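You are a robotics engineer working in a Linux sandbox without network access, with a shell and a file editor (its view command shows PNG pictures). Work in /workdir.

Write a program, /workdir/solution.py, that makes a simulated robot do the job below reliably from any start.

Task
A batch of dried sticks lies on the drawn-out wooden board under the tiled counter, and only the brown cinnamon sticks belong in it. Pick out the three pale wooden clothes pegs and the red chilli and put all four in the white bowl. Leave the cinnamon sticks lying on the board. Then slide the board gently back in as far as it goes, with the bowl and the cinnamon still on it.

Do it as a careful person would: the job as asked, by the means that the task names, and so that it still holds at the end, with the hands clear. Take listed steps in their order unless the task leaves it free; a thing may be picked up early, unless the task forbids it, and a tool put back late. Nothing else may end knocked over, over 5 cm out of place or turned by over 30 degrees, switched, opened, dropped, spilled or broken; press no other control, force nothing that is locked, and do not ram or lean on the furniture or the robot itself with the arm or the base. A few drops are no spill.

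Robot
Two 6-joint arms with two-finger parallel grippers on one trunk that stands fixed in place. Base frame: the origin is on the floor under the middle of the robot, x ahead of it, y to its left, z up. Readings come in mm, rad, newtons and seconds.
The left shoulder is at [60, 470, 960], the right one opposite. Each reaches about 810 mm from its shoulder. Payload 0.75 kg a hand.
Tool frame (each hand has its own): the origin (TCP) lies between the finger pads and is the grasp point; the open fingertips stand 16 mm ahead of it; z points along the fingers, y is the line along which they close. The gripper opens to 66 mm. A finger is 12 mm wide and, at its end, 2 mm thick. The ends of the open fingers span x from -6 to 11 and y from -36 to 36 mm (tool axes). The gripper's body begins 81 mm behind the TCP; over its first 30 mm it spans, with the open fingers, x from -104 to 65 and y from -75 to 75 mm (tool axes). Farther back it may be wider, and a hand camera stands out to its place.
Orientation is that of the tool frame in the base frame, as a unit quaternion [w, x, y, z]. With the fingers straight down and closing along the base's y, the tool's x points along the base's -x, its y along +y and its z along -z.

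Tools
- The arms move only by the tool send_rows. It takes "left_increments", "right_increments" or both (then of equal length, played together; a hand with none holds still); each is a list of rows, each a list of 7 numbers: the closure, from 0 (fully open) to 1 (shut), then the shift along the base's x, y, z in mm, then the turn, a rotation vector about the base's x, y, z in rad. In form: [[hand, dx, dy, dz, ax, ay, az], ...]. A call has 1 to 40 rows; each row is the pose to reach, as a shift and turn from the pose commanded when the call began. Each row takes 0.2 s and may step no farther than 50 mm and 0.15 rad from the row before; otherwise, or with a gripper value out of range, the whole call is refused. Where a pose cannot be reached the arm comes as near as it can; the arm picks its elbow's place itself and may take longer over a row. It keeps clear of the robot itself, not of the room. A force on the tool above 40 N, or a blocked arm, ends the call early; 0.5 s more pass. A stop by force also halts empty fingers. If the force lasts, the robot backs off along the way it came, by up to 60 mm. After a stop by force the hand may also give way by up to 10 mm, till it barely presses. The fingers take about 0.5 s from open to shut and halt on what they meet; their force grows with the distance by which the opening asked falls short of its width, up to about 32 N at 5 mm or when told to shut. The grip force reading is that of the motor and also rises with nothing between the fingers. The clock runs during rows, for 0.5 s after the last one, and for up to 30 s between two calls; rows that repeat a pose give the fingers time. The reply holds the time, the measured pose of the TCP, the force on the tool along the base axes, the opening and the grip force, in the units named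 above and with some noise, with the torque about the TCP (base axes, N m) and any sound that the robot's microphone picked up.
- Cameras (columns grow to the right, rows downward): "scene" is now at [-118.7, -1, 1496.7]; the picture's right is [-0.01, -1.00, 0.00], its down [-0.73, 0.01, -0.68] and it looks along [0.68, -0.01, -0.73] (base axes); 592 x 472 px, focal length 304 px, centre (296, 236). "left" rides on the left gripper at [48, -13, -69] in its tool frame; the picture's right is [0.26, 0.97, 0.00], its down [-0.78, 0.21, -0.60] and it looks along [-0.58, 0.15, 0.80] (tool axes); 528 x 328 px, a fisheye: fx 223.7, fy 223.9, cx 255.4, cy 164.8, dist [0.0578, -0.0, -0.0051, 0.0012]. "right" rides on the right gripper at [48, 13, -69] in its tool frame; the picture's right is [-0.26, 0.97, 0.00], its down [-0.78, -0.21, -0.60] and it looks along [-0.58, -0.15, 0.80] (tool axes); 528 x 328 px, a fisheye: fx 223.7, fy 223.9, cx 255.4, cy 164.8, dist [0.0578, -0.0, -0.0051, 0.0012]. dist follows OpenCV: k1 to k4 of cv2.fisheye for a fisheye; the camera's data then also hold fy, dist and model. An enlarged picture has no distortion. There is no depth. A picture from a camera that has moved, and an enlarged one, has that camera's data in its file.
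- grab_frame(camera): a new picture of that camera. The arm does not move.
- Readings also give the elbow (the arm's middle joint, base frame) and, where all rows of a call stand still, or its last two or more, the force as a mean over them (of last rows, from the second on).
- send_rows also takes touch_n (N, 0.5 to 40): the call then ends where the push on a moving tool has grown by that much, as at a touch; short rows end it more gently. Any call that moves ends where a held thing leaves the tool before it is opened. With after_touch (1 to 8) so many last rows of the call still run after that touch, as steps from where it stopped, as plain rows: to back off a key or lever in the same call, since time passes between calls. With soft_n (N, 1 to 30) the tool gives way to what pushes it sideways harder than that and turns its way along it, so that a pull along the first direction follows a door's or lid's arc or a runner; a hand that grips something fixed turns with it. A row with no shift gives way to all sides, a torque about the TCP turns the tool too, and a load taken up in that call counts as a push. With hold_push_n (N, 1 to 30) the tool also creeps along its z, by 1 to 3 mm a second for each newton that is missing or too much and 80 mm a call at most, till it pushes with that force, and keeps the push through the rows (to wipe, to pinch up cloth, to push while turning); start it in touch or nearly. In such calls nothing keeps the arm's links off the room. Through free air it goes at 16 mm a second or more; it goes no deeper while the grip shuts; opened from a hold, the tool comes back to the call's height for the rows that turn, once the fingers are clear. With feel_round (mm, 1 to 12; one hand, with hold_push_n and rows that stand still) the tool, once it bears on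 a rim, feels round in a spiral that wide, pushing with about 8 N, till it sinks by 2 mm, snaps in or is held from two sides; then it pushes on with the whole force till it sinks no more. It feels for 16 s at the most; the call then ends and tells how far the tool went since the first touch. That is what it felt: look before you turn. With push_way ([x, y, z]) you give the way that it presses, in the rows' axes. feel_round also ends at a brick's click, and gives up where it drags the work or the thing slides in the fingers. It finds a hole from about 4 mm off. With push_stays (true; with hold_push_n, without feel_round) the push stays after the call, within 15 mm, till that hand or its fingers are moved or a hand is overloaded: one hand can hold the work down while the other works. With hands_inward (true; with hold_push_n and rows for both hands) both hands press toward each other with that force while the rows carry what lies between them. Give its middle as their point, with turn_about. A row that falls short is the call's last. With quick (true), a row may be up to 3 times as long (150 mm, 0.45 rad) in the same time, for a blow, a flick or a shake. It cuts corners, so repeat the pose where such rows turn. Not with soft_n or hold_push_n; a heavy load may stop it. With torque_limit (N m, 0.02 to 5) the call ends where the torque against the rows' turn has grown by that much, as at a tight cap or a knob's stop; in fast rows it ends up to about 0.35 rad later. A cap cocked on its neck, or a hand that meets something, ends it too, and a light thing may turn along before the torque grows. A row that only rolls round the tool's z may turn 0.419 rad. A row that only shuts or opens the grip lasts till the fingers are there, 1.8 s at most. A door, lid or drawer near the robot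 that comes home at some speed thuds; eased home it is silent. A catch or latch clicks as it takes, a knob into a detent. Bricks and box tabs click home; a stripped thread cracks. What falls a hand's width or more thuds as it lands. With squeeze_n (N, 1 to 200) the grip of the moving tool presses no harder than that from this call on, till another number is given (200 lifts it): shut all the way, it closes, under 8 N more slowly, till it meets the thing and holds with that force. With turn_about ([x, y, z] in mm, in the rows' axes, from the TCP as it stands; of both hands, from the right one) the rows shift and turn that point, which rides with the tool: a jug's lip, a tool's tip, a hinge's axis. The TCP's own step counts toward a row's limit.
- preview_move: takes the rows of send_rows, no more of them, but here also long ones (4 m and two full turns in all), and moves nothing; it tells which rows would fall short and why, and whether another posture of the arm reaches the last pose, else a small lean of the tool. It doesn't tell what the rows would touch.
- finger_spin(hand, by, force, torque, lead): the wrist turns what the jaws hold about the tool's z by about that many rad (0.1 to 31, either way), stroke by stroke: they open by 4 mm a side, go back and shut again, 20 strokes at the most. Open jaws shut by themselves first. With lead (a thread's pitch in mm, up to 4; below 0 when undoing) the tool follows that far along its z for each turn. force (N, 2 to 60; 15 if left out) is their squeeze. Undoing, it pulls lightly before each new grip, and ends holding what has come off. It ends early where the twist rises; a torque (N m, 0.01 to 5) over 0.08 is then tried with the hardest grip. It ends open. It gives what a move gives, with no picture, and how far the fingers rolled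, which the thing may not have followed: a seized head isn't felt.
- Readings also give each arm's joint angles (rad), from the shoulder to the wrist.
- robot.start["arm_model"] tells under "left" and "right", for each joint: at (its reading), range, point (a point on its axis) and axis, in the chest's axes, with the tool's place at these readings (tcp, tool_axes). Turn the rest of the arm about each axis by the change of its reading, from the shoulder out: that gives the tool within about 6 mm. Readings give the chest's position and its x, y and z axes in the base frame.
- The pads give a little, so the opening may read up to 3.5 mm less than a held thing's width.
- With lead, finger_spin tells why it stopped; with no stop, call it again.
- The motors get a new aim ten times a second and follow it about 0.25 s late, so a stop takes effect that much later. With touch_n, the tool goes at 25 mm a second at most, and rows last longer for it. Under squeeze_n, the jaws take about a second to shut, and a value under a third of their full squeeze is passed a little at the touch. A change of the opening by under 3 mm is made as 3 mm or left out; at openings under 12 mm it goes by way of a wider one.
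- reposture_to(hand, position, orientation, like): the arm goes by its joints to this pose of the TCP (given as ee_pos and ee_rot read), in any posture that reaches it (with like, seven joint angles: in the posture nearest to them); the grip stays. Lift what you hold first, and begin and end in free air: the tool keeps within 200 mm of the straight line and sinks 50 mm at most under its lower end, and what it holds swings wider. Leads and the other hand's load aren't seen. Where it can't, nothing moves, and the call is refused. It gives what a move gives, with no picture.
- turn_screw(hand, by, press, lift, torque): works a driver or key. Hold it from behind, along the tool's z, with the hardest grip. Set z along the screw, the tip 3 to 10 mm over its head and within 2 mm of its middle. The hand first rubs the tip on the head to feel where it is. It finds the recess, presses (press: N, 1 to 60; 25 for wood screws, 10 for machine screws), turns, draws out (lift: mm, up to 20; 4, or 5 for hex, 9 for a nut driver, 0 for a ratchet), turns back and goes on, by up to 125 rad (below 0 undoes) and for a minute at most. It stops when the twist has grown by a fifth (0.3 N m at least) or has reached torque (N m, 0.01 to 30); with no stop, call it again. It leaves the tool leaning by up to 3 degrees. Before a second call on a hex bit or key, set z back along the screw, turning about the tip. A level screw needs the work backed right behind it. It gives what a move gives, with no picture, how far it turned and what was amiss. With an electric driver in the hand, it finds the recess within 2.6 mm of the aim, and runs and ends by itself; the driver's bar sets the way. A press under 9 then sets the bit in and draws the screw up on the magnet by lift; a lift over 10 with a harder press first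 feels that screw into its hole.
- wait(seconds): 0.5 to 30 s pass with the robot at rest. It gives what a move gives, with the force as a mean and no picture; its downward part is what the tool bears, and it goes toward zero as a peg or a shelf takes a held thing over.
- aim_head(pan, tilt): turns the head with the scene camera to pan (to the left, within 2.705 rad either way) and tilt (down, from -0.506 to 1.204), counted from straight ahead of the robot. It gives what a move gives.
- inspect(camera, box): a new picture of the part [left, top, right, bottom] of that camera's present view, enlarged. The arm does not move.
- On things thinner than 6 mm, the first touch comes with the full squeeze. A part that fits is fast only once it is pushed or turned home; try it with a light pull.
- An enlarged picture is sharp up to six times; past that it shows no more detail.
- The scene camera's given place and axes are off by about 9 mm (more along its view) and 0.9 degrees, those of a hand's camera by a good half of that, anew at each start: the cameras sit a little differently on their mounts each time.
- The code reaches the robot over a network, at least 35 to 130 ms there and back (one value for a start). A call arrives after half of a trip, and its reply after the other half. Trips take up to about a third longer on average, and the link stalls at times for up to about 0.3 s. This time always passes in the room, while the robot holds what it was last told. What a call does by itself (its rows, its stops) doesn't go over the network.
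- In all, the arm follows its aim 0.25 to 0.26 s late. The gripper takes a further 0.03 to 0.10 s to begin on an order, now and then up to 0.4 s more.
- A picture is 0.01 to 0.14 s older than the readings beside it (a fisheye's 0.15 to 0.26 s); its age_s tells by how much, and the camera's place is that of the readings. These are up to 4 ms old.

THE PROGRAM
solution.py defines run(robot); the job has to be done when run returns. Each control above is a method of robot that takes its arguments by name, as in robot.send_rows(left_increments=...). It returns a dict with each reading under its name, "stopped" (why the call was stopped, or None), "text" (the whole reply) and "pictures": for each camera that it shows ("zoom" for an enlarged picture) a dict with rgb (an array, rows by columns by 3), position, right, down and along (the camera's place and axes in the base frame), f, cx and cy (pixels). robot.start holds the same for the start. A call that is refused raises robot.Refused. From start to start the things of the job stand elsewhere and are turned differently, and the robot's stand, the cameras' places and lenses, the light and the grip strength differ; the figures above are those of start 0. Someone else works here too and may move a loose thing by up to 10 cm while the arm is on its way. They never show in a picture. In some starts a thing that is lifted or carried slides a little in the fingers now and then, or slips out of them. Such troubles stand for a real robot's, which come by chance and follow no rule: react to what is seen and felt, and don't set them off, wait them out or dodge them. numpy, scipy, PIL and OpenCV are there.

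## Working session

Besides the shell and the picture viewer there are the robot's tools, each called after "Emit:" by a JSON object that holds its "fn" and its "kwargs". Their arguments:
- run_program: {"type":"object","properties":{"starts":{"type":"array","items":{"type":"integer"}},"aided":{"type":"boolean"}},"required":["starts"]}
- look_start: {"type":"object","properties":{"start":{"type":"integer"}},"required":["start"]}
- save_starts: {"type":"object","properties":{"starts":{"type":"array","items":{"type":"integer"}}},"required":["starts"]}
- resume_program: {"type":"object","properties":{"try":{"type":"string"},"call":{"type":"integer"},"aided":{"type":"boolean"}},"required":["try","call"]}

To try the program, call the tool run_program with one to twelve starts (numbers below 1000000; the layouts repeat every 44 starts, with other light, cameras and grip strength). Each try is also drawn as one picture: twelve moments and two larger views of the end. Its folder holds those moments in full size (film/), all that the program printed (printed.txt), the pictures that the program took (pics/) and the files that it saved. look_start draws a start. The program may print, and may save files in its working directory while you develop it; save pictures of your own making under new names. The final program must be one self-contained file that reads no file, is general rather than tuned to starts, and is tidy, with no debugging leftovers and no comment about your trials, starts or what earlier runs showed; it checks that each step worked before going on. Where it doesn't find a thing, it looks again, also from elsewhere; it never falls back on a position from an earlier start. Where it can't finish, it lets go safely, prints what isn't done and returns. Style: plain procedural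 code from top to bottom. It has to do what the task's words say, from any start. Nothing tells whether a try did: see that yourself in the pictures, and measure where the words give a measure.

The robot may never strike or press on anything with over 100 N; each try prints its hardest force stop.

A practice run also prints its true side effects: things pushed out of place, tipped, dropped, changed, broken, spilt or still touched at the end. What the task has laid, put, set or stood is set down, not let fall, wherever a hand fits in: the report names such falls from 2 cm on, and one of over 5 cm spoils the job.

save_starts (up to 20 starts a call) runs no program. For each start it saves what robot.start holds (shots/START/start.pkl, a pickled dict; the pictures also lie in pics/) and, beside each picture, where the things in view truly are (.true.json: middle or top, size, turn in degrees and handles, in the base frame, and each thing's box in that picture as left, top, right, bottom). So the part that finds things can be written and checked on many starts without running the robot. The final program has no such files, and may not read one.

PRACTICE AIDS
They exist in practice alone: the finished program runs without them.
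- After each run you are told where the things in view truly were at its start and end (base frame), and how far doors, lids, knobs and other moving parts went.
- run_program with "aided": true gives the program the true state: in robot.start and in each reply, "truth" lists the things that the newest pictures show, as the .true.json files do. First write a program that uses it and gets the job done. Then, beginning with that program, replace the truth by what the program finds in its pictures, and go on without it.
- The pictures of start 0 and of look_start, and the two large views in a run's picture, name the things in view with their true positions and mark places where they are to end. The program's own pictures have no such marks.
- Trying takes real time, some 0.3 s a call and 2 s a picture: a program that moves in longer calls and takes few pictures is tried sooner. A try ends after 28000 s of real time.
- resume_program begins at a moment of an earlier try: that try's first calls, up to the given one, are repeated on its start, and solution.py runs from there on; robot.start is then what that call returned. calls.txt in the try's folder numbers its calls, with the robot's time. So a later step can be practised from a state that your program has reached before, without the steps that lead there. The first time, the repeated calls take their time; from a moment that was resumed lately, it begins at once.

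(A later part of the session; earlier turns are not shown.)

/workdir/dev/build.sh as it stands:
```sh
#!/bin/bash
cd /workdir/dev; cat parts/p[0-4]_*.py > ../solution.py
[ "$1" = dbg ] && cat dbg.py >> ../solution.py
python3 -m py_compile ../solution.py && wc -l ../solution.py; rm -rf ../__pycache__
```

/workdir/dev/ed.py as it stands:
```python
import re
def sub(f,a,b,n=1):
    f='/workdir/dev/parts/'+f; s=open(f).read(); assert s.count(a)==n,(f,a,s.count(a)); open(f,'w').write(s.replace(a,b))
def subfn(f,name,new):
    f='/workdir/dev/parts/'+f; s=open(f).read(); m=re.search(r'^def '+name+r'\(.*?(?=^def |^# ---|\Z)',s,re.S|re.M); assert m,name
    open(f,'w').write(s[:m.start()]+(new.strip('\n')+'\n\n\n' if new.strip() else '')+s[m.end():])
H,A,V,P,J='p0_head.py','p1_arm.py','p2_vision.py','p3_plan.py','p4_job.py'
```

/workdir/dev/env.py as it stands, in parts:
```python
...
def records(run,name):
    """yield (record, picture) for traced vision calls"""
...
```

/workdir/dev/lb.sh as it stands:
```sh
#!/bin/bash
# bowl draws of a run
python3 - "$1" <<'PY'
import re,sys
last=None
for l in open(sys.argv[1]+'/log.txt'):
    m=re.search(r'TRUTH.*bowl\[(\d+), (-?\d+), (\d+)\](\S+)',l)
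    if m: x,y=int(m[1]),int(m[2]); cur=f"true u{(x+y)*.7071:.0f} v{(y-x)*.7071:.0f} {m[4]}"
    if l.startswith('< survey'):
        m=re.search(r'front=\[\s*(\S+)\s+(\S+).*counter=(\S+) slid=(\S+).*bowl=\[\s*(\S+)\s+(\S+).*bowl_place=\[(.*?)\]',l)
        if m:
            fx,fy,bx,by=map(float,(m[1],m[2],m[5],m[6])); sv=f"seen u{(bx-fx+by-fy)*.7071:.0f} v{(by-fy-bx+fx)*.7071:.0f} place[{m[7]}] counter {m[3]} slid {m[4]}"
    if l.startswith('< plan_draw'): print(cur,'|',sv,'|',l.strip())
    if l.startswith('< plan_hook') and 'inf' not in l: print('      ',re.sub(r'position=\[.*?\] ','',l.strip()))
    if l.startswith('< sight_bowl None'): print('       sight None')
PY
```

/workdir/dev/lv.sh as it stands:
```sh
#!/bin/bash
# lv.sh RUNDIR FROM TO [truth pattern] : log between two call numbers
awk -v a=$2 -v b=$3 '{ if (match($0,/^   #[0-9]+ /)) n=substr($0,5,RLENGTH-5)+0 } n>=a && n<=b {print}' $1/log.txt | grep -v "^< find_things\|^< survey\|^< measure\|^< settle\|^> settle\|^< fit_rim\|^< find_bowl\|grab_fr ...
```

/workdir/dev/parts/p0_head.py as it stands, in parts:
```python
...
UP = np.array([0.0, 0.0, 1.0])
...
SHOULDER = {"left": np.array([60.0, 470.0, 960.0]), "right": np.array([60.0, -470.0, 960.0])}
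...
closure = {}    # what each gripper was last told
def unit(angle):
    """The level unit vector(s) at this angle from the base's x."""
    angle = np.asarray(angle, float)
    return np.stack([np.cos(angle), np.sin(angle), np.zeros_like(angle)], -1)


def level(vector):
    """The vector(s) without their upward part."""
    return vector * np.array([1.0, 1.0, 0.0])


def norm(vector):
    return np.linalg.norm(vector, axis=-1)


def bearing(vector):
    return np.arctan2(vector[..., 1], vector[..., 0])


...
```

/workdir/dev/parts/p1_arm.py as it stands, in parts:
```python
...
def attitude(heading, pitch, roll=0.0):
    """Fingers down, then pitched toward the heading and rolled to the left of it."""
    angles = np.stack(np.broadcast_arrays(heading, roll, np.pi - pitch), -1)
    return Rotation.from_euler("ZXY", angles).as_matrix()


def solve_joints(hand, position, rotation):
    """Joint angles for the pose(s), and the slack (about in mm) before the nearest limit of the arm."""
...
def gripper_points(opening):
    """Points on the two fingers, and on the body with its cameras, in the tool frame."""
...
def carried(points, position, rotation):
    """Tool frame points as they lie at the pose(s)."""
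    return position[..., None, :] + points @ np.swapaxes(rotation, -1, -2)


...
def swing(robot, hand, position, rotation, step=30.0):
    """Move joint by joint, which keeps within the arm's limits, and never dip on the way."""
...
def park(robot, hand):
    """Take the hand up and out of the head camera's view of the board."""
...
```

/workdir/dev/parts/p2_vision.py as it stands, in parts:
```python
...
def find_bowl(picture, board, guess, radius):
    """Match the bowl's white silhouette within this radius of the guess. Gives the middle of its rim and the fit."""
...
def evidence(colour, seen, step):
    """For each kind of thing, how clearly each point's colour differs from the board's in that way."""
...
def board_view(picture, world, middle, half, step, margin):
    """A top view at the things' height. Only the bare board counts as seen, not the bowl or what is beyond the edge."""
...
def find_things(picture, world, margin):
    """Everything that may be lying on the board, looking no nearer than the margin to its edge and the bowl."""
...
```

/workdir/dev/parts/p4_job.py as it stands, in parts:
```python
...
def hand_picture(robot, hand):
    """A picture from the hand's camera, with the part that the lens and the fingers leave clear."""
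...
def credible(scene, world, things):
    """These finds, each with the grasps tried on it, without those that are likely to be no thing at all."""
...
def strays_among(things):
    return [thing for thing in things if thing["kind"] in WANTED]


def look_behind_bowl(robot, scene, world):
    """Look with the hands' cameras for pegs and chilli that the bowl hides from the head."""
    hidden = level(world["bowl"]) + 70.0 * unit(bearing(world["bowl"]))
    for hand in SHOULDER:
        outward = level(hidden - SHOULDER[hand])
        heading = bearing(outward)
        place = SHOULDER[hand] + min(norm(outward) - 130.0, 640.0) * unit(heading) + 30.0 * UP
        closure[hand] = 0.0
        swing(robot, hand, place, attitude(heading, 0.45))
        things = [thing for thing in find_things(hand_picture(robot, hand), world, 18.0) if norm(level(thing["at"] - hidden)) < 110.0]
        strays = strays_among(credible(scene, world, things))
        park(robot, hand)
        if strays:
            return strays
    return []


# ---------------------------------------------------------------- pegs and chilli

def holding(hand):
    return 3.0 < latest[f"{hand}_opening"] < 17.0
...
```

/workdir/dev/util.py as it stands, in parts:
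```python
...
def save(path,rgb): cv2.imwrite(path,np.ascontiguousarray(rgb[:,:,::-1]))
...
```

Emit:
{"fn": "run_program", "kwargs": {"starts": [91,98,106,56,57,59,60,61,63,64,66,68], "aided": true}}

```text
start 91: the program ran to its end; ended at 336 s after 228 calls; force stops 0; side effects: none; picture: runs/024_start91/film.png
truly, at the start (base frame, mm): dried chilli middle [460.0, 78.0, 806.0], turned -137.0 degrees; soup bowl middle [558.0, -30.0, 830.0], turned 144.0 degrees; dolly peg middle [428.0, 114.0, 805.0], turned 21.0 degrees; dolly peg middle [554.0, 187.0, 805.0], turned -45.0 degrees; dolly peg middle [695.0, -170.0, 805.0], turned 140.0 degrees; pull-out board middle [728.0, 144.0, 786.0], slid to 200.0 (shut 0.0, open 200.0)
truly, at the end (base frame, mm): dried chilli middle [727.0, 149.0, 810.0], turned -137.0 degrees; soup bowl middle [728.0, 145.0, 830.0], turned 148.0 degrees; dolly peg middle [727.0, 147.0, 822.0], turned 40.0 degrees; dolly peg middle [724.0, 139.0, 832.0], turned -51.0 degrees; dolly peg middle [727.0, 149.0, 842.0], turned -144.0 degrees; pull-out board middle [929.0, 345.0, 786.0], slid to -84.8 (shut 0.0, open 200.0)
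truly, parts that move: pull-out board slides from 0 (shut) to 200 (open) mm: 200 at the start, -84.8 to 200 on the way, -84.8 at the end
#47 close_in None
Not done: the bowl keeps the board about 34 mm from its stop.
calls 228 clock 336.3 real 978

start 98: the program ran to its end; ended at 359 s after 235 calls; force stops 0; side effects: none; picture: runs/024_start98/film.png
truly, at the start (base frame, mm): dried chilli middle [396.0, 37.0, 806.0], turned -17.0 degrees; soup bowl middle [619.0, 31.0, 830.0], turned -57.0 degrees; dolly peg middle [419.0, 127.0, 805.0], turned 113.0 degrees; dolly peg middle [471.0, 197.0, 805.0], turned -34.0 degrees; dolly peg middle [588.0, -152.0, 805.0], turned 93.0 degrees; pull-out board middle [693.0, 180.0, 786.0], slid to 200.0 (shut 0.0, open 200.0); cinnamon stick middle [671.0, -133.0, 804.0], turned -45.0 degrees
truly, at the end (base frame, mm): dried chilli middle [656.0, 57.0, 810.0], turned -39.0 degrees; soup bowl middle [655.0, 55.0, 830.0], turned -66.0 degrees; dolly peg middle [648.0, 37.0, 826.0], turned 145.0 degrees; dolly peg middle [643.0, 52.0, 821.0], turned -42.0 degrees; dolly peg middle [651.0, 59.0, 829.0], turned 24.0 degrees; pull-out board middle [845.0, 332.0, 786.0], slid to -15.2 (shut 0.0, open 200.0)
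truly, parts that move: pull-out board slides from 0 (shut) to 200 (open) mm: 200 at the start, -15.2 to 200 on the way, -15.2 at the end
#50 pick None
Not done: the bowl keeps the board about 102 mm from its stop.
calls 235 clock 359.1 real 1043

start 106: the program ran to its end; ended at 259 s after 183 calls; force stops 0; side effects: none; picture: runs/024_start106/film.png
truly, at the start (base frame, mm): dried chilli middle [516.0, 161.0, 806.0], turned 130.0 degrees; soup bowl middle [605.0, 25.0, 830.0], turned -45.0 degrees; dolly peg middle [414.0, 45.0, 805.0], turned 11.0 degrees; dolly peg middle [495.0, 122.0, 805.0], turned 149.0 degrees; dolly peg middle [556.0, -109.0, 805.0], turned 116.0 degrees; pull-out board middle [728.0, 144.0, 786.0], slid to 200.0 (shut 0.0, open 200.0)
truly, at the end (base frame, mm): dried chilli middle [718.0, 155.0, 810.0], turned 153.0 degrees; soup bowl middle [717.0, 157.0, 830.0], turned -37.0 degrees; dolly peg middle [717.0, 155.0, 822.0], turned -30.0 degrees; dolly peg middle [712.0, 157.0, 833.0], turned 152.0 degrees; dolly peg middle [708.0, 153.0, 843.0], turned 56.0 degrees; pull-out board middle [874.0, 290.0, 786.0], slid to -7.1 (shut 0.0, open 200.0)
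truly, parts that move: pull-out board slides from 0 (shut) to 200 (open) mm: 200 at the start, -7.1 to 200 on the way, -7.1 at the end
Not done: the bowl keeps the board about 112 mm from its stop.
calls 183 clock 259.0 real 784

start 56: the program ran to its end; ended at 371 s after 253 calls; force stops 0; side effects: dried chilli was let fall 3 cm into its place; picture: runs/024_start56/film.png
truly, at the start (base frame, mm): dried chilli middle [527.0, 49.0, 806.0], turned -147.0 degrees; soup bowl middle [682.0, 102.0, 830.0], turned -45.0 degrees; dolly peg middle [583.0, 215.0, 805.0], turned -45.0 degrees; dolly peg middle [618.0, 250.0, 805.0], turned -45.0 degrees; dolly peg middle [670.0, -64.0, 805.0], turned 98.0 degrees; pull-out board middle [728.0, 144.0, 786.0], slid to 200.0 (shut 0.0, open 200.0)
truly, at the end (base frame, mm): dried chilli middle [718.0, 136.0, 810.0], turned 163.0 degrees; soup bowl middle [715.0, 129.0, 830.0], turned -37.0 degrees; dolly peg middle [718.0, 137.0, 822.0], turned -20.0 degrees; dolly peg middle [707.0, 126.0, 819.0], turned -19.0 degrees; dolly peg middle [724.0, 131.0, 832.0], turned 71.0 degrees; pull-out board middle [944.0, 360.0, 786.0], slid to -106.1 (shut 0.0, open 200.0)
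truly, parts that move: pull-out board slides from 0 (shut) to 200 (open) mm: 200 at the start, -106.1 to 200 on the way, -106.1 at the end
#40 close_in None
#154 look_behind_bowl []
Not done: the bowl keeps the board about 14 mm from its stop.
calls 253 clock 370.8 real 937

start 57: the program ran to its end; ended at 277 s after 191 calls; force stops 0; side effects: none; picture: runs/024_start57/film.png
truly, at the start (base frame, mm): dried chilli middle [401.0, 35.0, 806.0], turned -94.0 degrees; soup bowl middle [534.0, -33.0, 830.0], turned -140.0 degrees; dolly peg middle [433.0, 116.0, 805.0], turned 110.0 degrees; dolly peg middle [510.0, 142.0, 805.0], turned -45.0 degrees; dolly peg middle [628.0, -178.0, 805.0], turned 12.0 degrees; pull-out board middle [728.0, 144.0, 786.0], slid to 200.0 (shut 0.0, open 200.0); cinnamon stick middle [687.0, -105.0, 804.0], turned -45.0 degrees
truly, at the end (base frame, mm): dried chilli middle [732.0, 145.0, 810.0], turned -146.0 degrees; soup bowl middle [729.0, 146.0, 830.0], turned -150.0 degrees; dolly peg middle [724.0, 152.0, 842.0], turned 125.0 degrees; dolly peg middle [724.0, 145.0, 832.0], turned -53.0 degrees; dolly peg middle [732.0, 142.0, 822.0], turned 33.0 degrees; pull-out board middle [941.0, 357.0, 786.0], slid to -101.6 (shut 0.0, open 200.0)
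truly, parts that move: pull-out board slides from 0 (shut) to 200 (open) mm: 200 at the start, -101.6 to 200 on the way, -101.6 at the end
Not done: the bowl keeps the board about 18 mm from its stop.
calls 191 clock 277.2 real 804

start 59: the program ran to its end; ended at 270 s after 187 calls; force stops 0; side effects: none; picture: runs/024_start59/film.png
truly, at the start (base frame, mm): dried chilli middle [496.0, 180.0, 806.0], turned -153.0 degrees; soup bowl middle [556.0, 38.0, 830.0], turned 52.0 degrees; dolly peg middle [411.0, 163.0, 805.0], turned -137.0 degrees; dolly peg middle [543.0, 246.0, 805.0], turned -45.0 degrees; dolly peg middle [607.0, -103.0, 805.0], turned -162.0 degrees; pull-out board middle [693.0, 180.0, 786.0], slid to 200.0 (shut 0.0, open 200.0)
truly, at the end (base frame, mm): dried chilli middle [693.0, 176.0, 810.0], turned 135.0 degrees; soup bowl middle [693.0, 180.0, 830.0], turned 50.0 degrees; dolly peg middle [693.0, 178.0, 822.0], turned -43.0 degrees; dolly peg middle [684.0, 183.0, 833.0], turned -44.0 degrees; dolly peg middle [696.0, 188.0, 840.0], turned -138.0 degrees; pull-out board middle [860.0, 347.0, 786.0], slid to -36.7 (shut 0.0, open 200.0)
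truly, parts that move: pull-out board slides from 0 (shut) to 200 (open) mm: 200 at the start, -36.7 to 200 on the way, -36.7 at the end
Not done: the bowl keeps the board about 87 mm from its stop.
calls 187 clock 269.9 real 756

start 60: the program ran to its end; ended at 315 s after 214 calls; force stops 0; side effects: none; picture: runs/024_start60/film.png
truly, at the start (base frame, mm): dried chilli middle [519.0, 162.0, 806.0], turned -61.0 degrees; soup bowl middle [573.0, -6.0, 830.0], turned 45.0 degrees; dolly peg middle [431.0, 140.0, 805.0], turned -145.0 degrees; dolly peg middle [576.0, 208.0, 805.0], turned -45.0 degrees; dolly peg middle [672.0, -114.0, 805.0], turned 79.0 degrees; pull-out board middle [763.0, 179.0, 786.0], slid to 200.0 (shut 0.0, open 200.0)
truly, at the end (base frame, mm): dried chilli middle [757.0, 178.0, 810.0], turned -40.0 degrees; soup bowl middle [759.0, 185.0, 830.0], turned 49.0 degrees; dolly peg middle [756.0, 189.0, 832.0], turned -137.0 degrees; dolly peg middle [753.0, 179.0, 822.0], turned -37.0 degrees; dolly peg middle [762.0, 194.0, 840.0], turned 50.0 degrees; pull-out board middle [980.0, 396.0, 786.0], slid to -106.4 (shut 0.0, open 200.0)
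truly, parts that move: pull-out board slides from 0 (shut) to 200 (open) mm: 200 at the start, -106.4 to 200 on the way, -106.4 at the end
#12 close_in None
#48 close_in None
Not done: the bowl keeps the board about 15 mm from its stop.
calls 214 clock 315.1 real 953

start 61: the program ran to its end; ended at 313 s after 214 calls; force stops 0; side effects: none; picture: runs/024_start61/film.png
truly, at the start (base frame, mm): dried chilli middle [392.0, 40.0, 806.0], turned -79.0 degrees; soup bowl middle [584.0, 27.0, 830.0], turned 43.0 degrees; dolly peg middle [468.0, 161.0, 805.0], turned 38.0 degrees; dolly peg middle [561.0, 193.0, 805.0], turned -45.0 degrees; dolly peg middle [619.0, -132.0, 805.0], turned 46.0 degrees; pull-out board middle [728.0, 144.0, 786.0], slid to 200.0 (shut 0.0, open 200.0)
truly, at the end (base frame, mm): soup bowl middle [713.0, 161.0, 830.0], turned 36.0 degrees; dolly peg middle [717.0, 164.0, 822.0], turned -41.0 degrees; dolly peg middle [700.0, 159.0, 821.0], turned -47.0 degrees; dolly peg middle [714.0, 153.0, 832.0], turned 37.0 degrees; pull-out board middle [884.0, 300.0, 786.0], slid to -20.0 (shut 0.0, open 200.0)
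truly, parts that move: pull-out board slides from 0 (shut) to 200 (open) mm: 200 at the start, -20 to 200 on the way, -20 at the end
#10 close_in None
Not done: the bowl keeps the board about 103 mm from its stop.
calls 214 clock 312.4 real 854

start 63: the program ran to its end; ended at 341 s after 234 calls; force stops 0; side effects: none; picture: runs/024_start63/film.png
truly, at the start (base frame, mm): dried chilli middle [361.0, 89.0, 806.0], turned -27.0 degrees; soup bowl middle [601.0, 92.0, 830.0], turned -45.0 degrees; dolly peg middle [414.0, 148.0, 805.0], turned -80.0 degrees; dolly peg middle [537.0, 240.0, 805.0], turned -45.0 degrees; dolly peg middle [677.0, -119.0, 805.0], turned -121.0 degrees; pull-out board middle [693.0, 179.0, 786.0], slid to 200.0 (shut 0.0, open 200.0)
truly, at the end (base frame, mm): dried chilli middle [633.0, 116.0, 810.0], turned -37.0 degrees; soup bowl middle [636.0, 119.0, 830.0], turned -42.0 degrees; dolly peg middle [628.0, 116.0, 823.0], turned -63.0 degrees; dolly peg middle [639.0, 120.0, 822.0], turned -63.0 degrees; dolly peg middle [612.0, 123.0, 826.0], turned -67.0 degrees; pull-out board middle [867.0, 353.0, 786.0], slid to -46.3 (shut 0.0, open 200.0)
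truly, parts that move: pull-out board slides from 0 (shut) to 200 (open) mm: 200 at the start, -46.3 to 200 on the way, -46.3 at the end
Not done: the bowl keeps the board about 70 mm from its stop.
calls 234 clock 340.4 real 931

start 64: the program ran to its end; ended at 319 s after 225 calls; force stops 1, the hardest at 40 N; side effects: none; picture: runs/024_start64/film.png
truly, at the start (base frame, mm): dried chilli middle [422.0, 32.0, 806.0], turned -24.0 degrees; soup bowl middle [527.0, -53.0, 830.0], turned -45.0 degrees; dolly peg middle [448.0, 120.0, 805.0], turned 39.0 degrees; dolly peg middle [576.0, 85.0, 805.0], turned -131.0 degrees; dolly peg middle [605.0, -187.0, 805.0], turned -45.0 degrees; pull-out board middle [728.0, 144.0, 786.0], slid to 200.0 (shut 0.0, open 200.0)
truly, at the end (base frame, mm): dried chilli middle [728.0, 140.0, 810.0], turned 45.0 degrees; soup bowl middle [726.0, 143.0, 830.0], turned -45.0 degrees; dolly peg middle [721.0, 148.0, 822.0], turned 48.0 degrees; dolly peg middle [727.0, 145.0, 832.0], turned -50.0 degrees; dolly peg middle [707.0, 152.0, 826.0], turned 51.0 degrees; pull-out board middle [954.0, 370.0, 786.0], slid to -120.0 (shut 0.0, open 200.0)
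truly, parts that move: pull-out board slides from 0 (shut) to 200 (open) mm: 200 at the start, -120 to 200 on the way, -120 at the end
#83 stopped in row 4 (right hand): the force on the tool passed its limit at 40 N (the reading
calls 225 clock 319.3 real 877

start 66: the program ran to its end; ended at 323 s after 227 calls; force stops 0; side effects: none; picture: runs/024_start66/film.png
truly, at the start (base frame, mm): dried chilli middle [553.0, 0.0, 806.0], turned 165.0 degrees; soup bowl middle [648.0, 69.0, 830.0], turned -45.0 degrees; dolly peg middle [495.0, 105.0, 805.0], turned 123.0 degrees; dolly peg middle [585.0, 217.0, 805.0], turned -45.0 degrees; dolly peg middle [624.0, -102.0, 805.0], turned -149.0 degrees; pull-out board middle [728.0, 144.0, 786.0], slid to 200.0 (shut 0.0, open 200.0)
truly, at the end (base frame, mm): dried chilli middle [679.0, 96.0, 810.0], turned 159.0 degrees; soup bowl middle [681.0, 96.0, 830.0], turned -30.0 degrees; dolly peg middle [683.0, 97.0, 823.0], turned 135.0 degrees; dolly peg middle [670.0, 92.0, 822.0], turned -45.0 degrees; dolly peg middle [678.0, 93.0, 834.0], turned -121.0 degrees; pull-out board middle [926.0, 342.0, 786.0], slid to -79.5 (shut 0.0, open 200.0)
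truly, parts that move: pull-out board slides from 0 (shut) to 200 (open) mm: 200 at the start, -79.5 to 200 on the way, -79.5 at the end
Not done: the bowl keeps the board about 43 mm from its stop.
calls 227 clock 322.7 real 891

start 68: the program ran to its end; ended at 285 s after 199 calls; force stops 0; side effects: none; picture: runs/024_start68/film.png
truly, at the start (base frame, mm): dried chilli middle [427.0, 55.0, 806.0], turned -61.0 degrees; soup bowl middle [510.0, -70.0, 830.0], turned -58.0 degrees; dolly peg middle [599.0, 81.0, 805.0], turned -160.0 degrees; dolly peg middle [536.0, 168.0, 805.0], turned -45.0 degrees; dolly peg middle [647.0, -118.0, 805.0], turned 77.0 degrees; pull-out board middle [728.0, 144.0, 786.0], slid to 200.0 (shut 0.0, open 200.0)
truly, at the end (base frame, mm): dried chilli middle [715.0, 137.0, 810.0], turned -135.0 degrees; soup bowl middle [716.0, 139.0, 830.0], turned -57.0 degrees; dolly peg middle [715.0, 143.0, 833.0], turned 124.0 degrees; dolly peg middle [707.0, 135.0, 833.0], turned -55.0 degrees; dolly peg middle [719.0, 138.0, 822.0], turned 47.0 degrees; pull-out board middle [954.0, 370.0, 786.0], slid to -120.0 (shut 0.0, open 200.0)
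truly, parts that move: pull-out board slides from 0 (shut) to 200 (open) mm: 200 at the start, -120 to 200 on the way, -120 at the end
#13 close_in None
calls 199 clock 285.0 real 792
```

```bash
cd /workdir; ls runs | tail -13; grep -n "^< pick\|^< put_in_bowl\|^< close_in\|^< look_behind\|^< lay\|^< choose" runs/024_start56/log.txt | cut -c1-220; echo; grep TRUTH runs/024_start61/log.txt | grep -o "chilli[^ ]* [^ ]* [^ ]*" | uniq | tail -12; ls runs/024_start61 runs/024_start61/film
```

```text
023_start76
024_start106
024_start56
024_start57
024_start59
024_start60
024_start61
024_start63
024_start64
024_start66
024_start68
024_start91
024_start98
15:< choose [5.27, {kind=chilli at=[548.6  52.8 806. ] yaw=0.59 fit=0.67 tried=[]}, {hand=left position=[539.8  51.4 816.1] rotation=(10, 34, 0) opening=46.00 offset=0.00 cost=1.05}, True]
33:< close_in {hand=left position=[515.7  47.5 816.1] rotation=(10, 34, 0) opening=46.00 offset=0.00 cost=1.06}
47:< pick {kind=chilli middle=[-1.8  0.  13.3] axis=[-0.8 -0.   0.6] ends=[[ 21.5   0.   -2.3]
84:< put_in_bowl True
93:< choose [11.87, {kind=peg at=[578.1 210.4 806. ] yaw=-0.72 fit=0.67 tried=[]}, {hand=left position=[573.9 214.  816.7] rotation=(-41, 20, 0) opening=46.00 offset=0.00 cost=0.02}, True]
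105:< close_in None
114:< choose [11.92, {kind=peg at=[494.2 162.9 806. ] yaw=-0.78 fit=0.64 tried=[]}, {hand=left position=[490.3 166.7 816.7] rotation=(-45, 20, 0) opening=46.00 offset=0.00 cost=0.00}, True]
132:< close_in {hand=left position=[500.6 163.9 816.7] rotation=(-48, 20, 0) opening=46.00 offset=0.00 cost=0.00}
145:< pick {kind=peg middle=[-1.5  0.  12. ] axis=[-0.9 -0.   0.3] ends=[[ 35.    0.   -1.6]
182:< put_in_bowl True
190:< choose [11.99, {kind=peg at=[625.4 242.1 806. ] yaw=-0.71 fit=0.67 tried=[]}, {hand=left position=[618.9 245.7 816.5] rotation=(-29, 28, 0) opening=46.00 offset=0.00 cost=0.33}, True]
208:< close_in {hand=left position=[621.8 251.8 816.5] rotation=(-33, 28, 0) opening=46.00 offset=0.00 cost=0.53}
221:< pick {kind=peg middle=[-1.7  0.  12.8] axis=[-0.9  0.   0.5] ends=[[ 32.5   0.   -5.9]
257:< put_in_bowl True
265:< choose [27.73, {kind=peg at=[676.9 -66.6 806. ] yaw=-1.50 fit=0.64 tried=[]}, {hand=right position=[670.6 -86.3 817.9] rotation=(59, 45, -8) opening=46.00 offset=-10.80 cost=5.73}, False]
330:< choose [57.39, {kind=peg at=[679.8 -90.7 806. ] yaw=-1.43 fit=0.33 tried=[]}, {hand=right position=[ 674.8 -110.8  817.9] rotation=(63, 45, -8) opening=46.00 offset=-10.80 cost=5.39}, False]
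402:< look_behind_bowl []
477:< choose [20.15, {kind=peg at=[677.8 -65.5 806. ] yaw=-1.50 fit=0.49 tried=[]}, {hand=right position=[672.9 -97.9 813.8] rotation=(59, 52, 0) opening=46.00 offset=-21.60 cost=10.00}, True]
495:< close_in {hand=right position=[ 654.9 -101.9  817.9] rotation=(73, 45, -8) opening=46.00 offset=-21.60 cost=5.28}
510:< pick {kind=peg middle=[-17.   -0.3  29.5] axis=[-0.7  0.   0.7] ends=[[ 10.6  -0.3   1.9]
550:< put_in_bowl True

chilli[572, 20, 810]-41.0
chilli[590, 37, 810]-41.0
chilli[608, 55, 810]-41.0
chilli[627, 74, 810]-41.0
chilli[646, 94, 810]-41.0
chilli[664, 112, 810]-41.0
chilli[682, 130, 810]-41.0
chilli[699, 146, 810]-41.0
chilli[705, 153, 810]-41.0
chilli[709, 157, 810]-41.0
chilli[712, 159, 810]-41.0
chilli[713, 161, 810]-42.0
runs/024_start61:
calls.txt
film
film.png
log.txt
pics
printed.txt
rec.pkl
solution.py

runs/024_start61/film:
00_0s.png
01_13s.png
02_43s.png
03_60s.png
04_79s.png
05_101s.png
06_124s.png
07_156s.png
08_186s.png
09_221s.png
10_276s.png
11_313s.png
```

View /workdir/runs/024_start61/film.png

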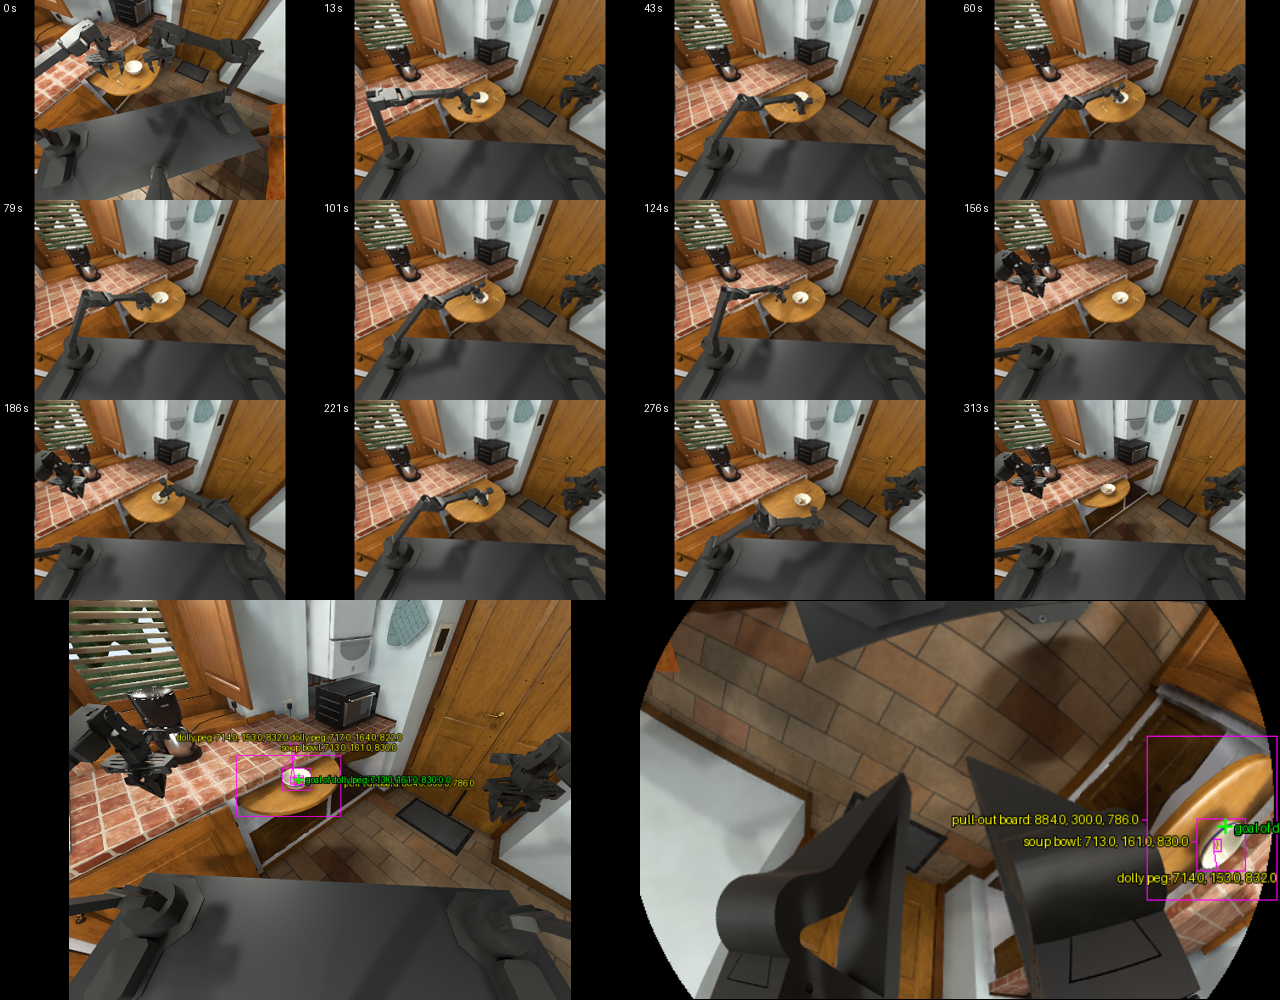

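```bash
cd /workdir; W=250 dev/lv.sh runs/024_start56 20 36; echo ......; dev/lb.sh runs/024_start56; W=250 dev/lv.sh runs/024_start56 144 156
```

```text
 #20 t33 l n11 d[ 0. 0. 124.] a[0. 0. 0.] -> [512.5 51. 909.5] F[-2.5 2.9 -9.4] op11.2 g7.3 
< pick {kind=chilli middle=[-1.8 0. 13.3] axis=[-0.8 -0. 0.6] ends=[[ 21.5 0. -2.3]
 [-25. 0. 28.9]]}
> put_in_bowl [left, {kind=chilli middle=[-1.8 0. 13.3] axis=[-0.8 -0. 0.6] ends=[[ 21.5 0. -2.3]
 [-25. 0. 28.9]]}]
 #21 t34 l n3 d[-4.1 3.8 28. ] a[0. 0. 0.] -> [510.8 53.3 938.4] F[-2.3 4.3 -9.6] op11.2 g6.9 
 #22 t36 l n9 d[103.7 85.1 17.7] a[ -4.8 -7.4 -41.3] -> [614.9 137.5 957.6] F[ 24.9 -15.4 1.9] op11.2 g7.0 
 TRUTH chilli[621, 134, 941]150.0T4 bowl[682, 102, 830]-45.0 peg[583, 215, 805]-45.0 peg[618, 250, 805]-45.0 peg[670, -64, 805]98.0 board[728, 144, 786]200.0 stick[795, 3, 804]-45.0 stick[830, 38, 804]-45.0
< sight_bowl [683.1 100.9 860. ]
 #24 t38 l n6 d[ 36.2 -17.7 -47.6] a[ 1.9 -2.8 0.6] -> [650.1 122.3 930.3] F[-22.6 14.4 -1.1] op11.2 g7.1 
 #25 t39 l n3 d[ 1. -2.5 -20.3] a[ 0.9 1.4 -0.2] -> [652. 118.6 911.2] F[-26.1 15.2 -2.1] op11.2 g7.5 
 TRUTH chilli[659, 115, 894]150.0T5 bowl[682, 102, 830]-45.0 peg[583, 215, 805]-45.0 peg[618, 250, 805]-45.0 peg[670, -64, 805]98.0 board[728, 144, 786]200.0 stick[795, 3, 804]-45.0 stick[830, 38, 804]-45.0
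< sight_bowl [686.5 100.3 862.2]
 #27 t41 l n4 d[ 21.8 -10.8 -25.8] a[-2.2 -3.9 0.1] -> [671.2 107.7 883. ] F[-24.2 13.7 0.8] op11.2 g7.6 
> lower [left, [684.1 101.7 855.4], (-31, 45, 0)]
 #28 t43 l n5 d[ 12.9 -6. -11. ] a[-0.4 -0.4 0.1] -> [684.2 99.9 873.2] F[-29.7 17.8 -0.2] op11.2 g7.4 
 #29 t44 l n3 d[-0.1 1.8 -7.1] a[0.1 0.3 0.1] -> [684.3 101.5 866.7] F[-30.1 16.4 0.7] op11.2 g7.1 
 #30 t45 l n2 d[-0.2 0.2 -4.5] a[-0.1 -0.2 0.3] -> [685.6 101.7 864.4] F[11.4 -6.4 4.4] op11.2 g7.3 
 #31 t46 l n2 d[-1.5 -0. -4. ] a[0.2 0.3 0. ] -> [683.2 103.2 854. ] F[15.9 -8.5 1.9] op11.2 g7.2 
< lower -1.40
 #32 t47 l n3 d[0. 0. 0.] a[0. 0. 0.] -> [682.2 103.1 853.5] F[-20.5 11.1 0.1] op24.2 g0.1 
 #33 t49 l n7 d[-14.1 8.3 81.9] a[0. 0. 0.] -> [668.6 111.1 909.4] F[-2.6 1.4 -8.9] op24.2 g0.1 
< put_in_bowl True
 #34 t53 l n17 d[-418.6 328.9 200.6] a[11.5 41.1 29.1] -> [ 259. 436.7 1151.6] F[ 8.8 -4. 8.6] op24.2 g0.1 
 #35 t54 l n3 d[ -9. 3.3 -41.6] a[-0.3 3.2 0.3] -> [ 246.6 440.9 1110.7] F[ 9. -3.2 8.8] op24.2 g0.0 
 TRUTH chilli[683, 103, 810]153.0 bowl[682, 102, 830]-45.0 peg[583, 215, 805]-45.0 peg[618, 250, 805]-45.0 peg[670, -64, 805]98.0 board[728, 144, 786]200.0
< choose [11.87, {kind=peg at=[578.1 210.4 806. ] yaw=-0.72 fit=0.67 tried=[]}, {hand=left position=[573.9 214. 816.7] rotation=(-41, 20, 0) opening=46.00 offset=0.00 cost=0.02}, True]
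> close_in [{kind=peg at=[578.1 210.4 806. ] yaw=-0.72 fit=0.67 tried=[]}, {hand=left position=[573.9 214. 816.7] rotation=(-41, 20, 0) opening=46.00 offset=0.00 cost=0.02}]
......
true u554 v-407 -44.0 | seen u317 v13 place[318.    3.8] counter 463.84 slid 0.00 | < plan_draw 270.00
       < plan_hook {hand=left rotation=(-74, 42, 14) shift=[-134.4 -138.6   -0. ] cost=2.02}
true u442 v-409 -38.0 | seen u205 v11 place[318.    3.8] counter 463.84 slid 0.00 | < plan_draw 158.00
       < plan_hook {hand=left rotation=(-74, 42, 7) shift=[-56.4 -58.2  -0. ] cost=1.69}
       < plan_hook {hand=right rotation=(-44, 7, 21) shift=[-56.4 -58.2  -0. ] cost=6.03}
true u371 v-418 -44.0 | seen u135 v4 place[318.    3.8] counter 463.84 slid 0.00 | < plan_draw 88.00
       < plan_hook {hand=left rotation=(-74, 42, 7) shift=[-70.3 -72.5  -0. ] cost=1.86}
       < plan_hook {hand=right rotation=(-44, 7, 7) shift=[-70.3 -72.5  -0. ] cost=1.41}
true u290 v-414 -38.0 | seen u53 v8 place[318.    3.8] counter 463.84 slid 0.00 | < plan_draw None
 #144 t214 l n7 d[-10.2 12.7 81.5] a[0. 0. 0.] -> [484.8 -58.5 931.2] F[ 0.1 -0.2 -8.3] op48.1 g0.1 
 #145 t218 l n18 d[-234.8 498.5 178.8] a[21.8 39.9 73.6] -> [ 258.9 438.8 1149.5] F[ 9.6 -3.3 8.5] op48.1 g0.1 
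 #146 t219 l n3 d[ -8.9 1.2 -39.5] a[-1.8 2.7 1.1] -> [ 246.6 440.1 1110.8] F[ 8.4 -1.6 9.3] op48.1 g0.2 
 TRUTH chilli[562, -28, 810]159.0 bowl[558, -33, 830]-44.0 peg[561, -27, 822]-25.0 peg[549, -36, 819]-24.0T90 peg[670, -64, 805]98.0 board[728, 144, 786]200.0
< draw_bowl True
> look_behind_bowl []
 #149 t226 l n20 d[ 291.4 -393.1 -120.8] a[ -9.7 -25.1 -41.1] -> [535.2 50.3 979.2] F[-22. 20.3 -6.1] op66.0 g0.1 
 TRUTH chilli[562, -28, 810]159.0 bowl[558, -33, 830]-44.0 peg[561, -27, 822]-25.0 peg[549, -36, 819]-24.0T90 peg[670, -64, 805]98.0 board[728, 144, 786]200.0 stick[795, 3, 804]-45.0 stick[830, 38, 804]-45.0
 #151 t232 l n15 d[-285.2 389.7 130.8] a[ 9.2 23.8 40.3] -> [ 253.5 435.9 1119.2] F[ 9.4 -3.6 6.5] op66.0 g0.0 
 #152 t236 r n17 d[ 280.3 323. -126. ] a[ 7.3 -24.8 36.1] -> [ 527.8 -122.2 985.1] F[-16.6 -14. -2.9] op66.0 g0.0 
 #154 t240 r n13 d[-277.8 -317.8 124.9] a[ -8. 24.1 -36.1] -> [ 257. -435.3 1115.9] F[11.1 3.6 7.8] op66.0 g0.0 
< look_behind_bowl []
 TRUTH chilli[562, -28, 810]159.0 bowl[558, -33, 830]-44.0 peg[561, -27, 822]-25.0 peg[549, -36, 819]-24.0T90 peg[670, -64, 805]98.0 board[728, 144, 786]200.0
> draw_bowl []
< plan_draw 88.00
< plan_hook {hand=left position=[503.4 -64.5 851.9] rotation=(-74, 42, 7) shift=[-70.3 -72.5 -0. ] cost=1.86}
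< plan_hook {hand=right position=[511.3 -85. 855.8] rotation=(-44, 7, 7) shift=[-70.3 -72.5 -0. ] cost=1.41}
> hook_bowl [{hand=right position=[511.3 -85. 855.8] rotation=(-44, 7, 7) shift=[-70.3 -72.5 -0. ] cost=1.41}]
 #156 t246 r n18 d[ 241.8 350.1 -170.1] a[ 4.2 -8.9 -45. ] -> [492.5 -87.5 940.4] F[-20.5 -20.9 -4.8] op48.1 g0.1 
 TRUTH chilli[562, -28, 810]159.0 bowl[558, -33, 830]-44.0 peg[561, -27, 822]-25.0 peg[549, -36, 819]-24.0T90 peg[670, -64, 805]98.0 board[728, 144, 786]200.0 stick[795, 3, 804]-45.0 stick[830, 38, 804]-45.0
```

```bash
cd /workdir/dev; cat > tv11.py <<'EOF'
exec(open('/workdir/dev/env.py').read())
ims=[]
for spec in sys.argv[1:]:
  run,calls=spec.split(':'); calls=list(map(int,calls.split(',')))
  for r,p in records('/workdir/runs/'+run,'find_things'):
    if r['call'] not in calls: continue
    _,w,m=r['args']; c=level(w['bowl'])+70*unit(0.)
    pts,col,seen=board_view(p,w,c,160,1.0,m); pr=evidence(col,seen,1.0)['peg']
    a=np.clip(np.exp(col)*(.6+.4*seen[...,None]),0,255).astype(np.uint8).copy(); b=np.dstack([pr*255]*3).astype(np.uint8)
    F=find_things(p,w,m); print(r['call'],[(t['kind'],t['at'].round().tolist()[:2],round(t['fit'],2)) for t in F if t['kind']!='cinnamon'])
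    raw=cv2.resize(p['rgb'],(517,321))
    ims.append(np.hstack([raw,a,b]))
util.save('/workdir/dev/m0.png',np.vstack(ims))
EOF
python3 tv11.py 024_start56:147,148,150,153
```

```text
147 []
148 []
150 [('peg', [575.0, 149.0], 0.37)]
153 [('peg', [975.0, -21.0], 0.38), ('peg', [804.0, 186.0], 0.31), ('peg', [483.0, 41.0], 0.25)]
```

View /workdir/dev/m0.png

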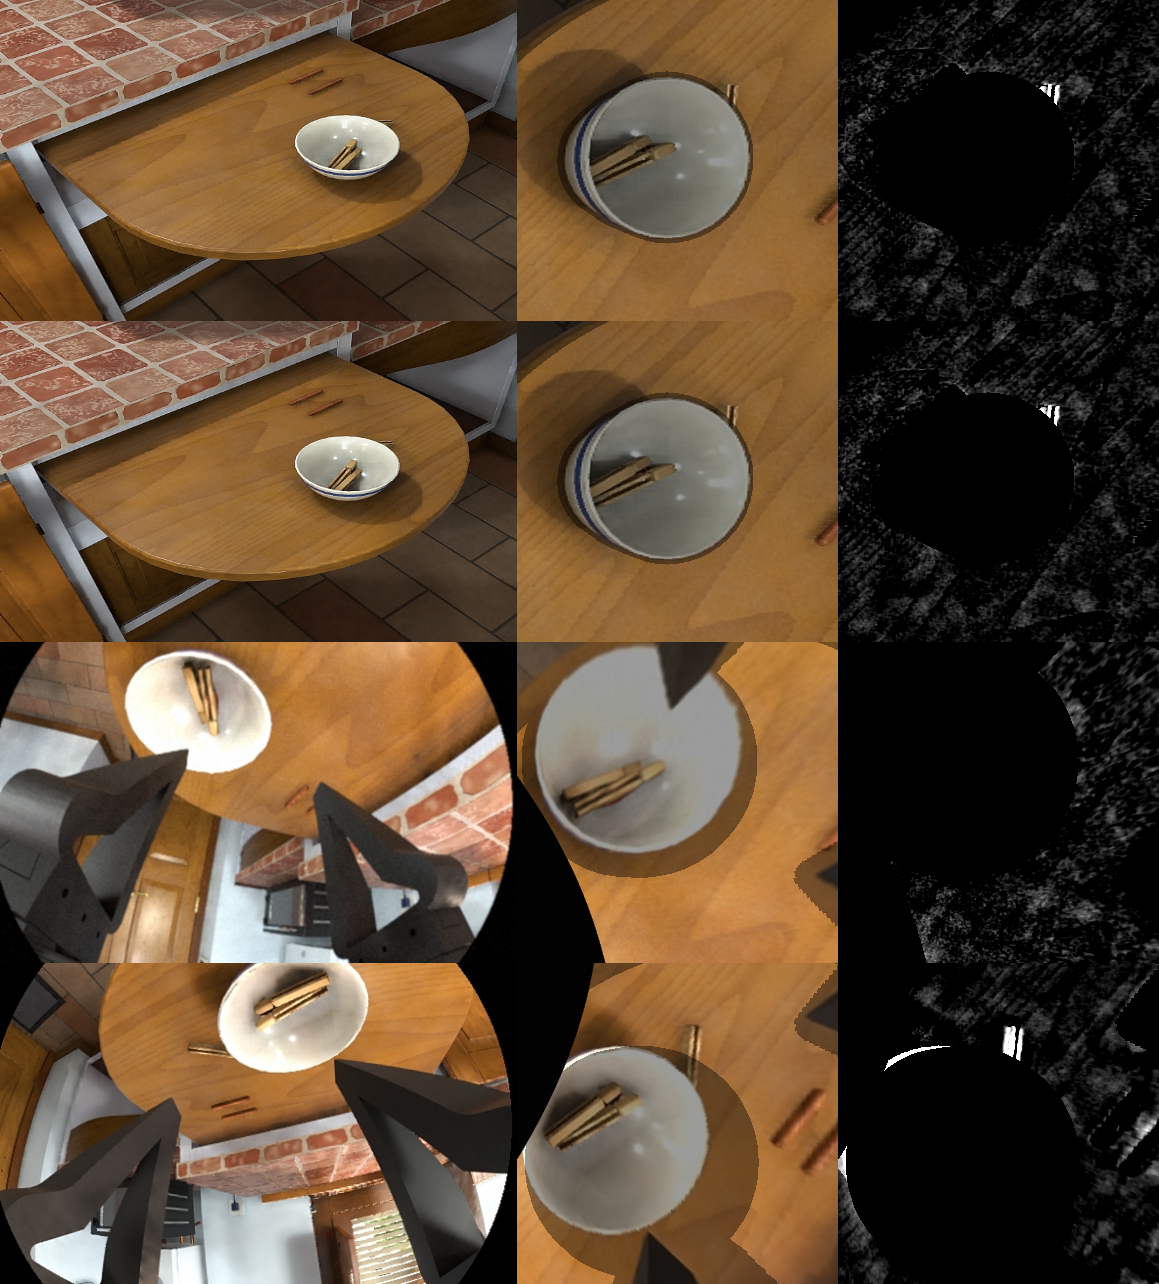

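```bash
cd /workdir/dev; python3 - <<'EOF'
from ed import *
subfn(J,'look_behind_bowl','''
def look_behind_bowl(robot, scene, world):
    """Look down with the hands' cameras for pegs and chilli that the bowl hides from the head."""
    hidden = level(world["bowl"]) + 90.0 * unit(bearing(world["bowl"]))
    for hand in sorted(SHOULDER, key=lambda hand: norm(hidden - SHOULDER[hand])):
        outward = level(hidden - SHOULDER[hand])
        place = SHOULDER[hand] + min(norm(outward) - 30.0, 670.0) * unit(bearing(outward)) + 20.0 * UP
        # Rolled over, the hand has its camera on the far side.
        rotation = attitude(bearing(outward), 0.7) @ Rotation.from_euler("z", 2.6).as_matrix()
        closure[hand] = 0.0
        swing(robot, hand, place, rotation)
        picture = hand_picture(robot, hand)
        park(robot, hand)
        bowl, fit = find_bowl(picture, world, world["bowl"], 50.0)
        things = find_things(picture, dict(world, bowl=bowl if fit > 0.3 else world["bowl"]), 8.0)
        strays = strays_among(credible(scene, world, [thing for thing in things if norm(level(thing["at"] - hidden)) < 100.0]))
        if strays:
            return strays
    return []
''')
EOF
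python3 - <<'EOF'
exec(open('/workdir/dev/env.py').read())
for hand in SHOULDER:
  for hid in ([650,-40,0],[770,120,0],[600,-80,0],[690,120,0]):
    outward=level(np.array(hid,float)-SHOULDER[hand])
    place = SHOULDER[hand] + min(norm(outward) - 30.0, 670.0) * unit(bearing(outward)) + 20.0 * UP
    rotation = attitude(bearing(outward), 0.7) @ Rotation.from_euler("z", 2.6).as_matrix()
    j,s=solve_joints(hand,place,rotation); print(hand,place,j.round(2).tolist(),round(s),carried(np.vstack(gripper_points(66)),place,rotation)[:,2].min().round())
EOF
./build.sh dbg; grep -n "^14[6-9]\|^ *14[6-9]" ../runs/024_start56/calls.txt | cut -c1-150
```

```text
left [566.9  31.9 980. ] [-0.71, 0.91, 1.62, 0.0, 0.82, 2.6] 24 953.0
left [660.9 173.8 980. ] [-0.46, 0.91, 1.62, -0.0, 0.82, 2.6] 24 953.0
left [529.4  -8.1 980. ] [-0.79, 0.91, 1.62, -0.0, 0.82, 2.6] 24 953.0
left [645.7 144.6 980. ] [-0.51, 0.91, 1.62, -0.0, 0.82, 2.6] 24 953.0
right [601.5 -75.4 980. ] [0.63, 0.91, 1.62, -0.0, 0.82, 2.6] 24 953.0
right [575.3 -41.8 980. ] [0.69, 0.91, 1.62, -0.0, 0.82, 2.6] 24 953.0
right [575.7 -97.6 980. ] [0.63, 0.76, 1.73, -0.0, 0.71, 2.6] 24 953.0
right [549. -12. 980.] [0.75, 0.91, 1.62, -0.0, 0.82, 2.6] 24 953.0
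1287 ../solution.py
146:146 219.0 s send_rows
147:147 219.1 s inspect
148:148 220.5 s inspect
149:149 226.5 s send_rows
```

Emit:
{"fn": "resume_program", "kwargs": {"try": "024_start56", "call": 148, "aided": true}}

```text
start 56: the program ran to its end; ended at 479 s after 147 calls; force stops 0; side effects: bowl was pushed out of place; dried chilli was let fall 3 cm into its place; picture: runs/025_start56/film.png
truly, at the start (base frame, mm): dried chilli middle [527.0, 49.0, 806.0], turned -147.0 degrees; soup bowl middle [682.0, 102.0, 830.0], turned -45.0 degrees; dolly peg middle [583.0, 215.0, 805.0], turned -45.0 degrees; dolly peg middle [618.0, 250.0, 805.0], turned -45.0 degrees; dolly peg middle [670.0, -64.0, 805.0], turned 98.0 degrees; pull-out board middle [728.0, 144.0, 786.0], slid to 200.0 (shut 0.0, open 200.0)
truly, at the end (base frame, mm): dried chilli middle [740.0, 144.0, 810.0], turned 155.0 degrees; soup bowl middle [736.0, 140.0, 830.0], turned -47.0 degrees; dolly peg middle [740.0, 144.0, 822.0], turned -28.0 degrees; dolly peg middle [727.0, 137.0, 819.0], turned -28.0 degrees; dolly peg middle [730.0, 139.0, 832.0], turned 45.0 degrees; pull-out board middle [931.0, 347.0, 786.0], slid to -86.6 (shut 0.0, open 200.0)
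truly, parts that move: pull-out board slides from 0 (shut) to 200 (open) mm: 200 at the start, -86.6 to 200 on the way, -86.6 at the end
#9 look_behind_bowl [{kind=peg at=[662.  -71.8 806. ] yaw=-1.50 fit=0.68 tried=[]}, {kind=peg at=[635.9  40.9 806. ] yaw
#47 look_behind_bowl [{kind=peg at=[618.6  56.3 806. ] yaw=-0.62 fit=0.37 tried=[]}]
#49 close_in None
#56 look_behind_bowl [{kind=peg at=[621.8  53.9 806. ] yaw=-0.69 fit=0.35 tried=[{hand=left position=[597.2  79.5 814.8] 
#58 close_in None
#70 look_behind_bowl []
#107 look_behind_bowl []
Only 1 things were laid in the bowl, but no other peg or chilli is to be seen on the board.
Not done: the bowl keeps the board about 33 mm from its stop.
calls 147 clock 478.6 real 612
```

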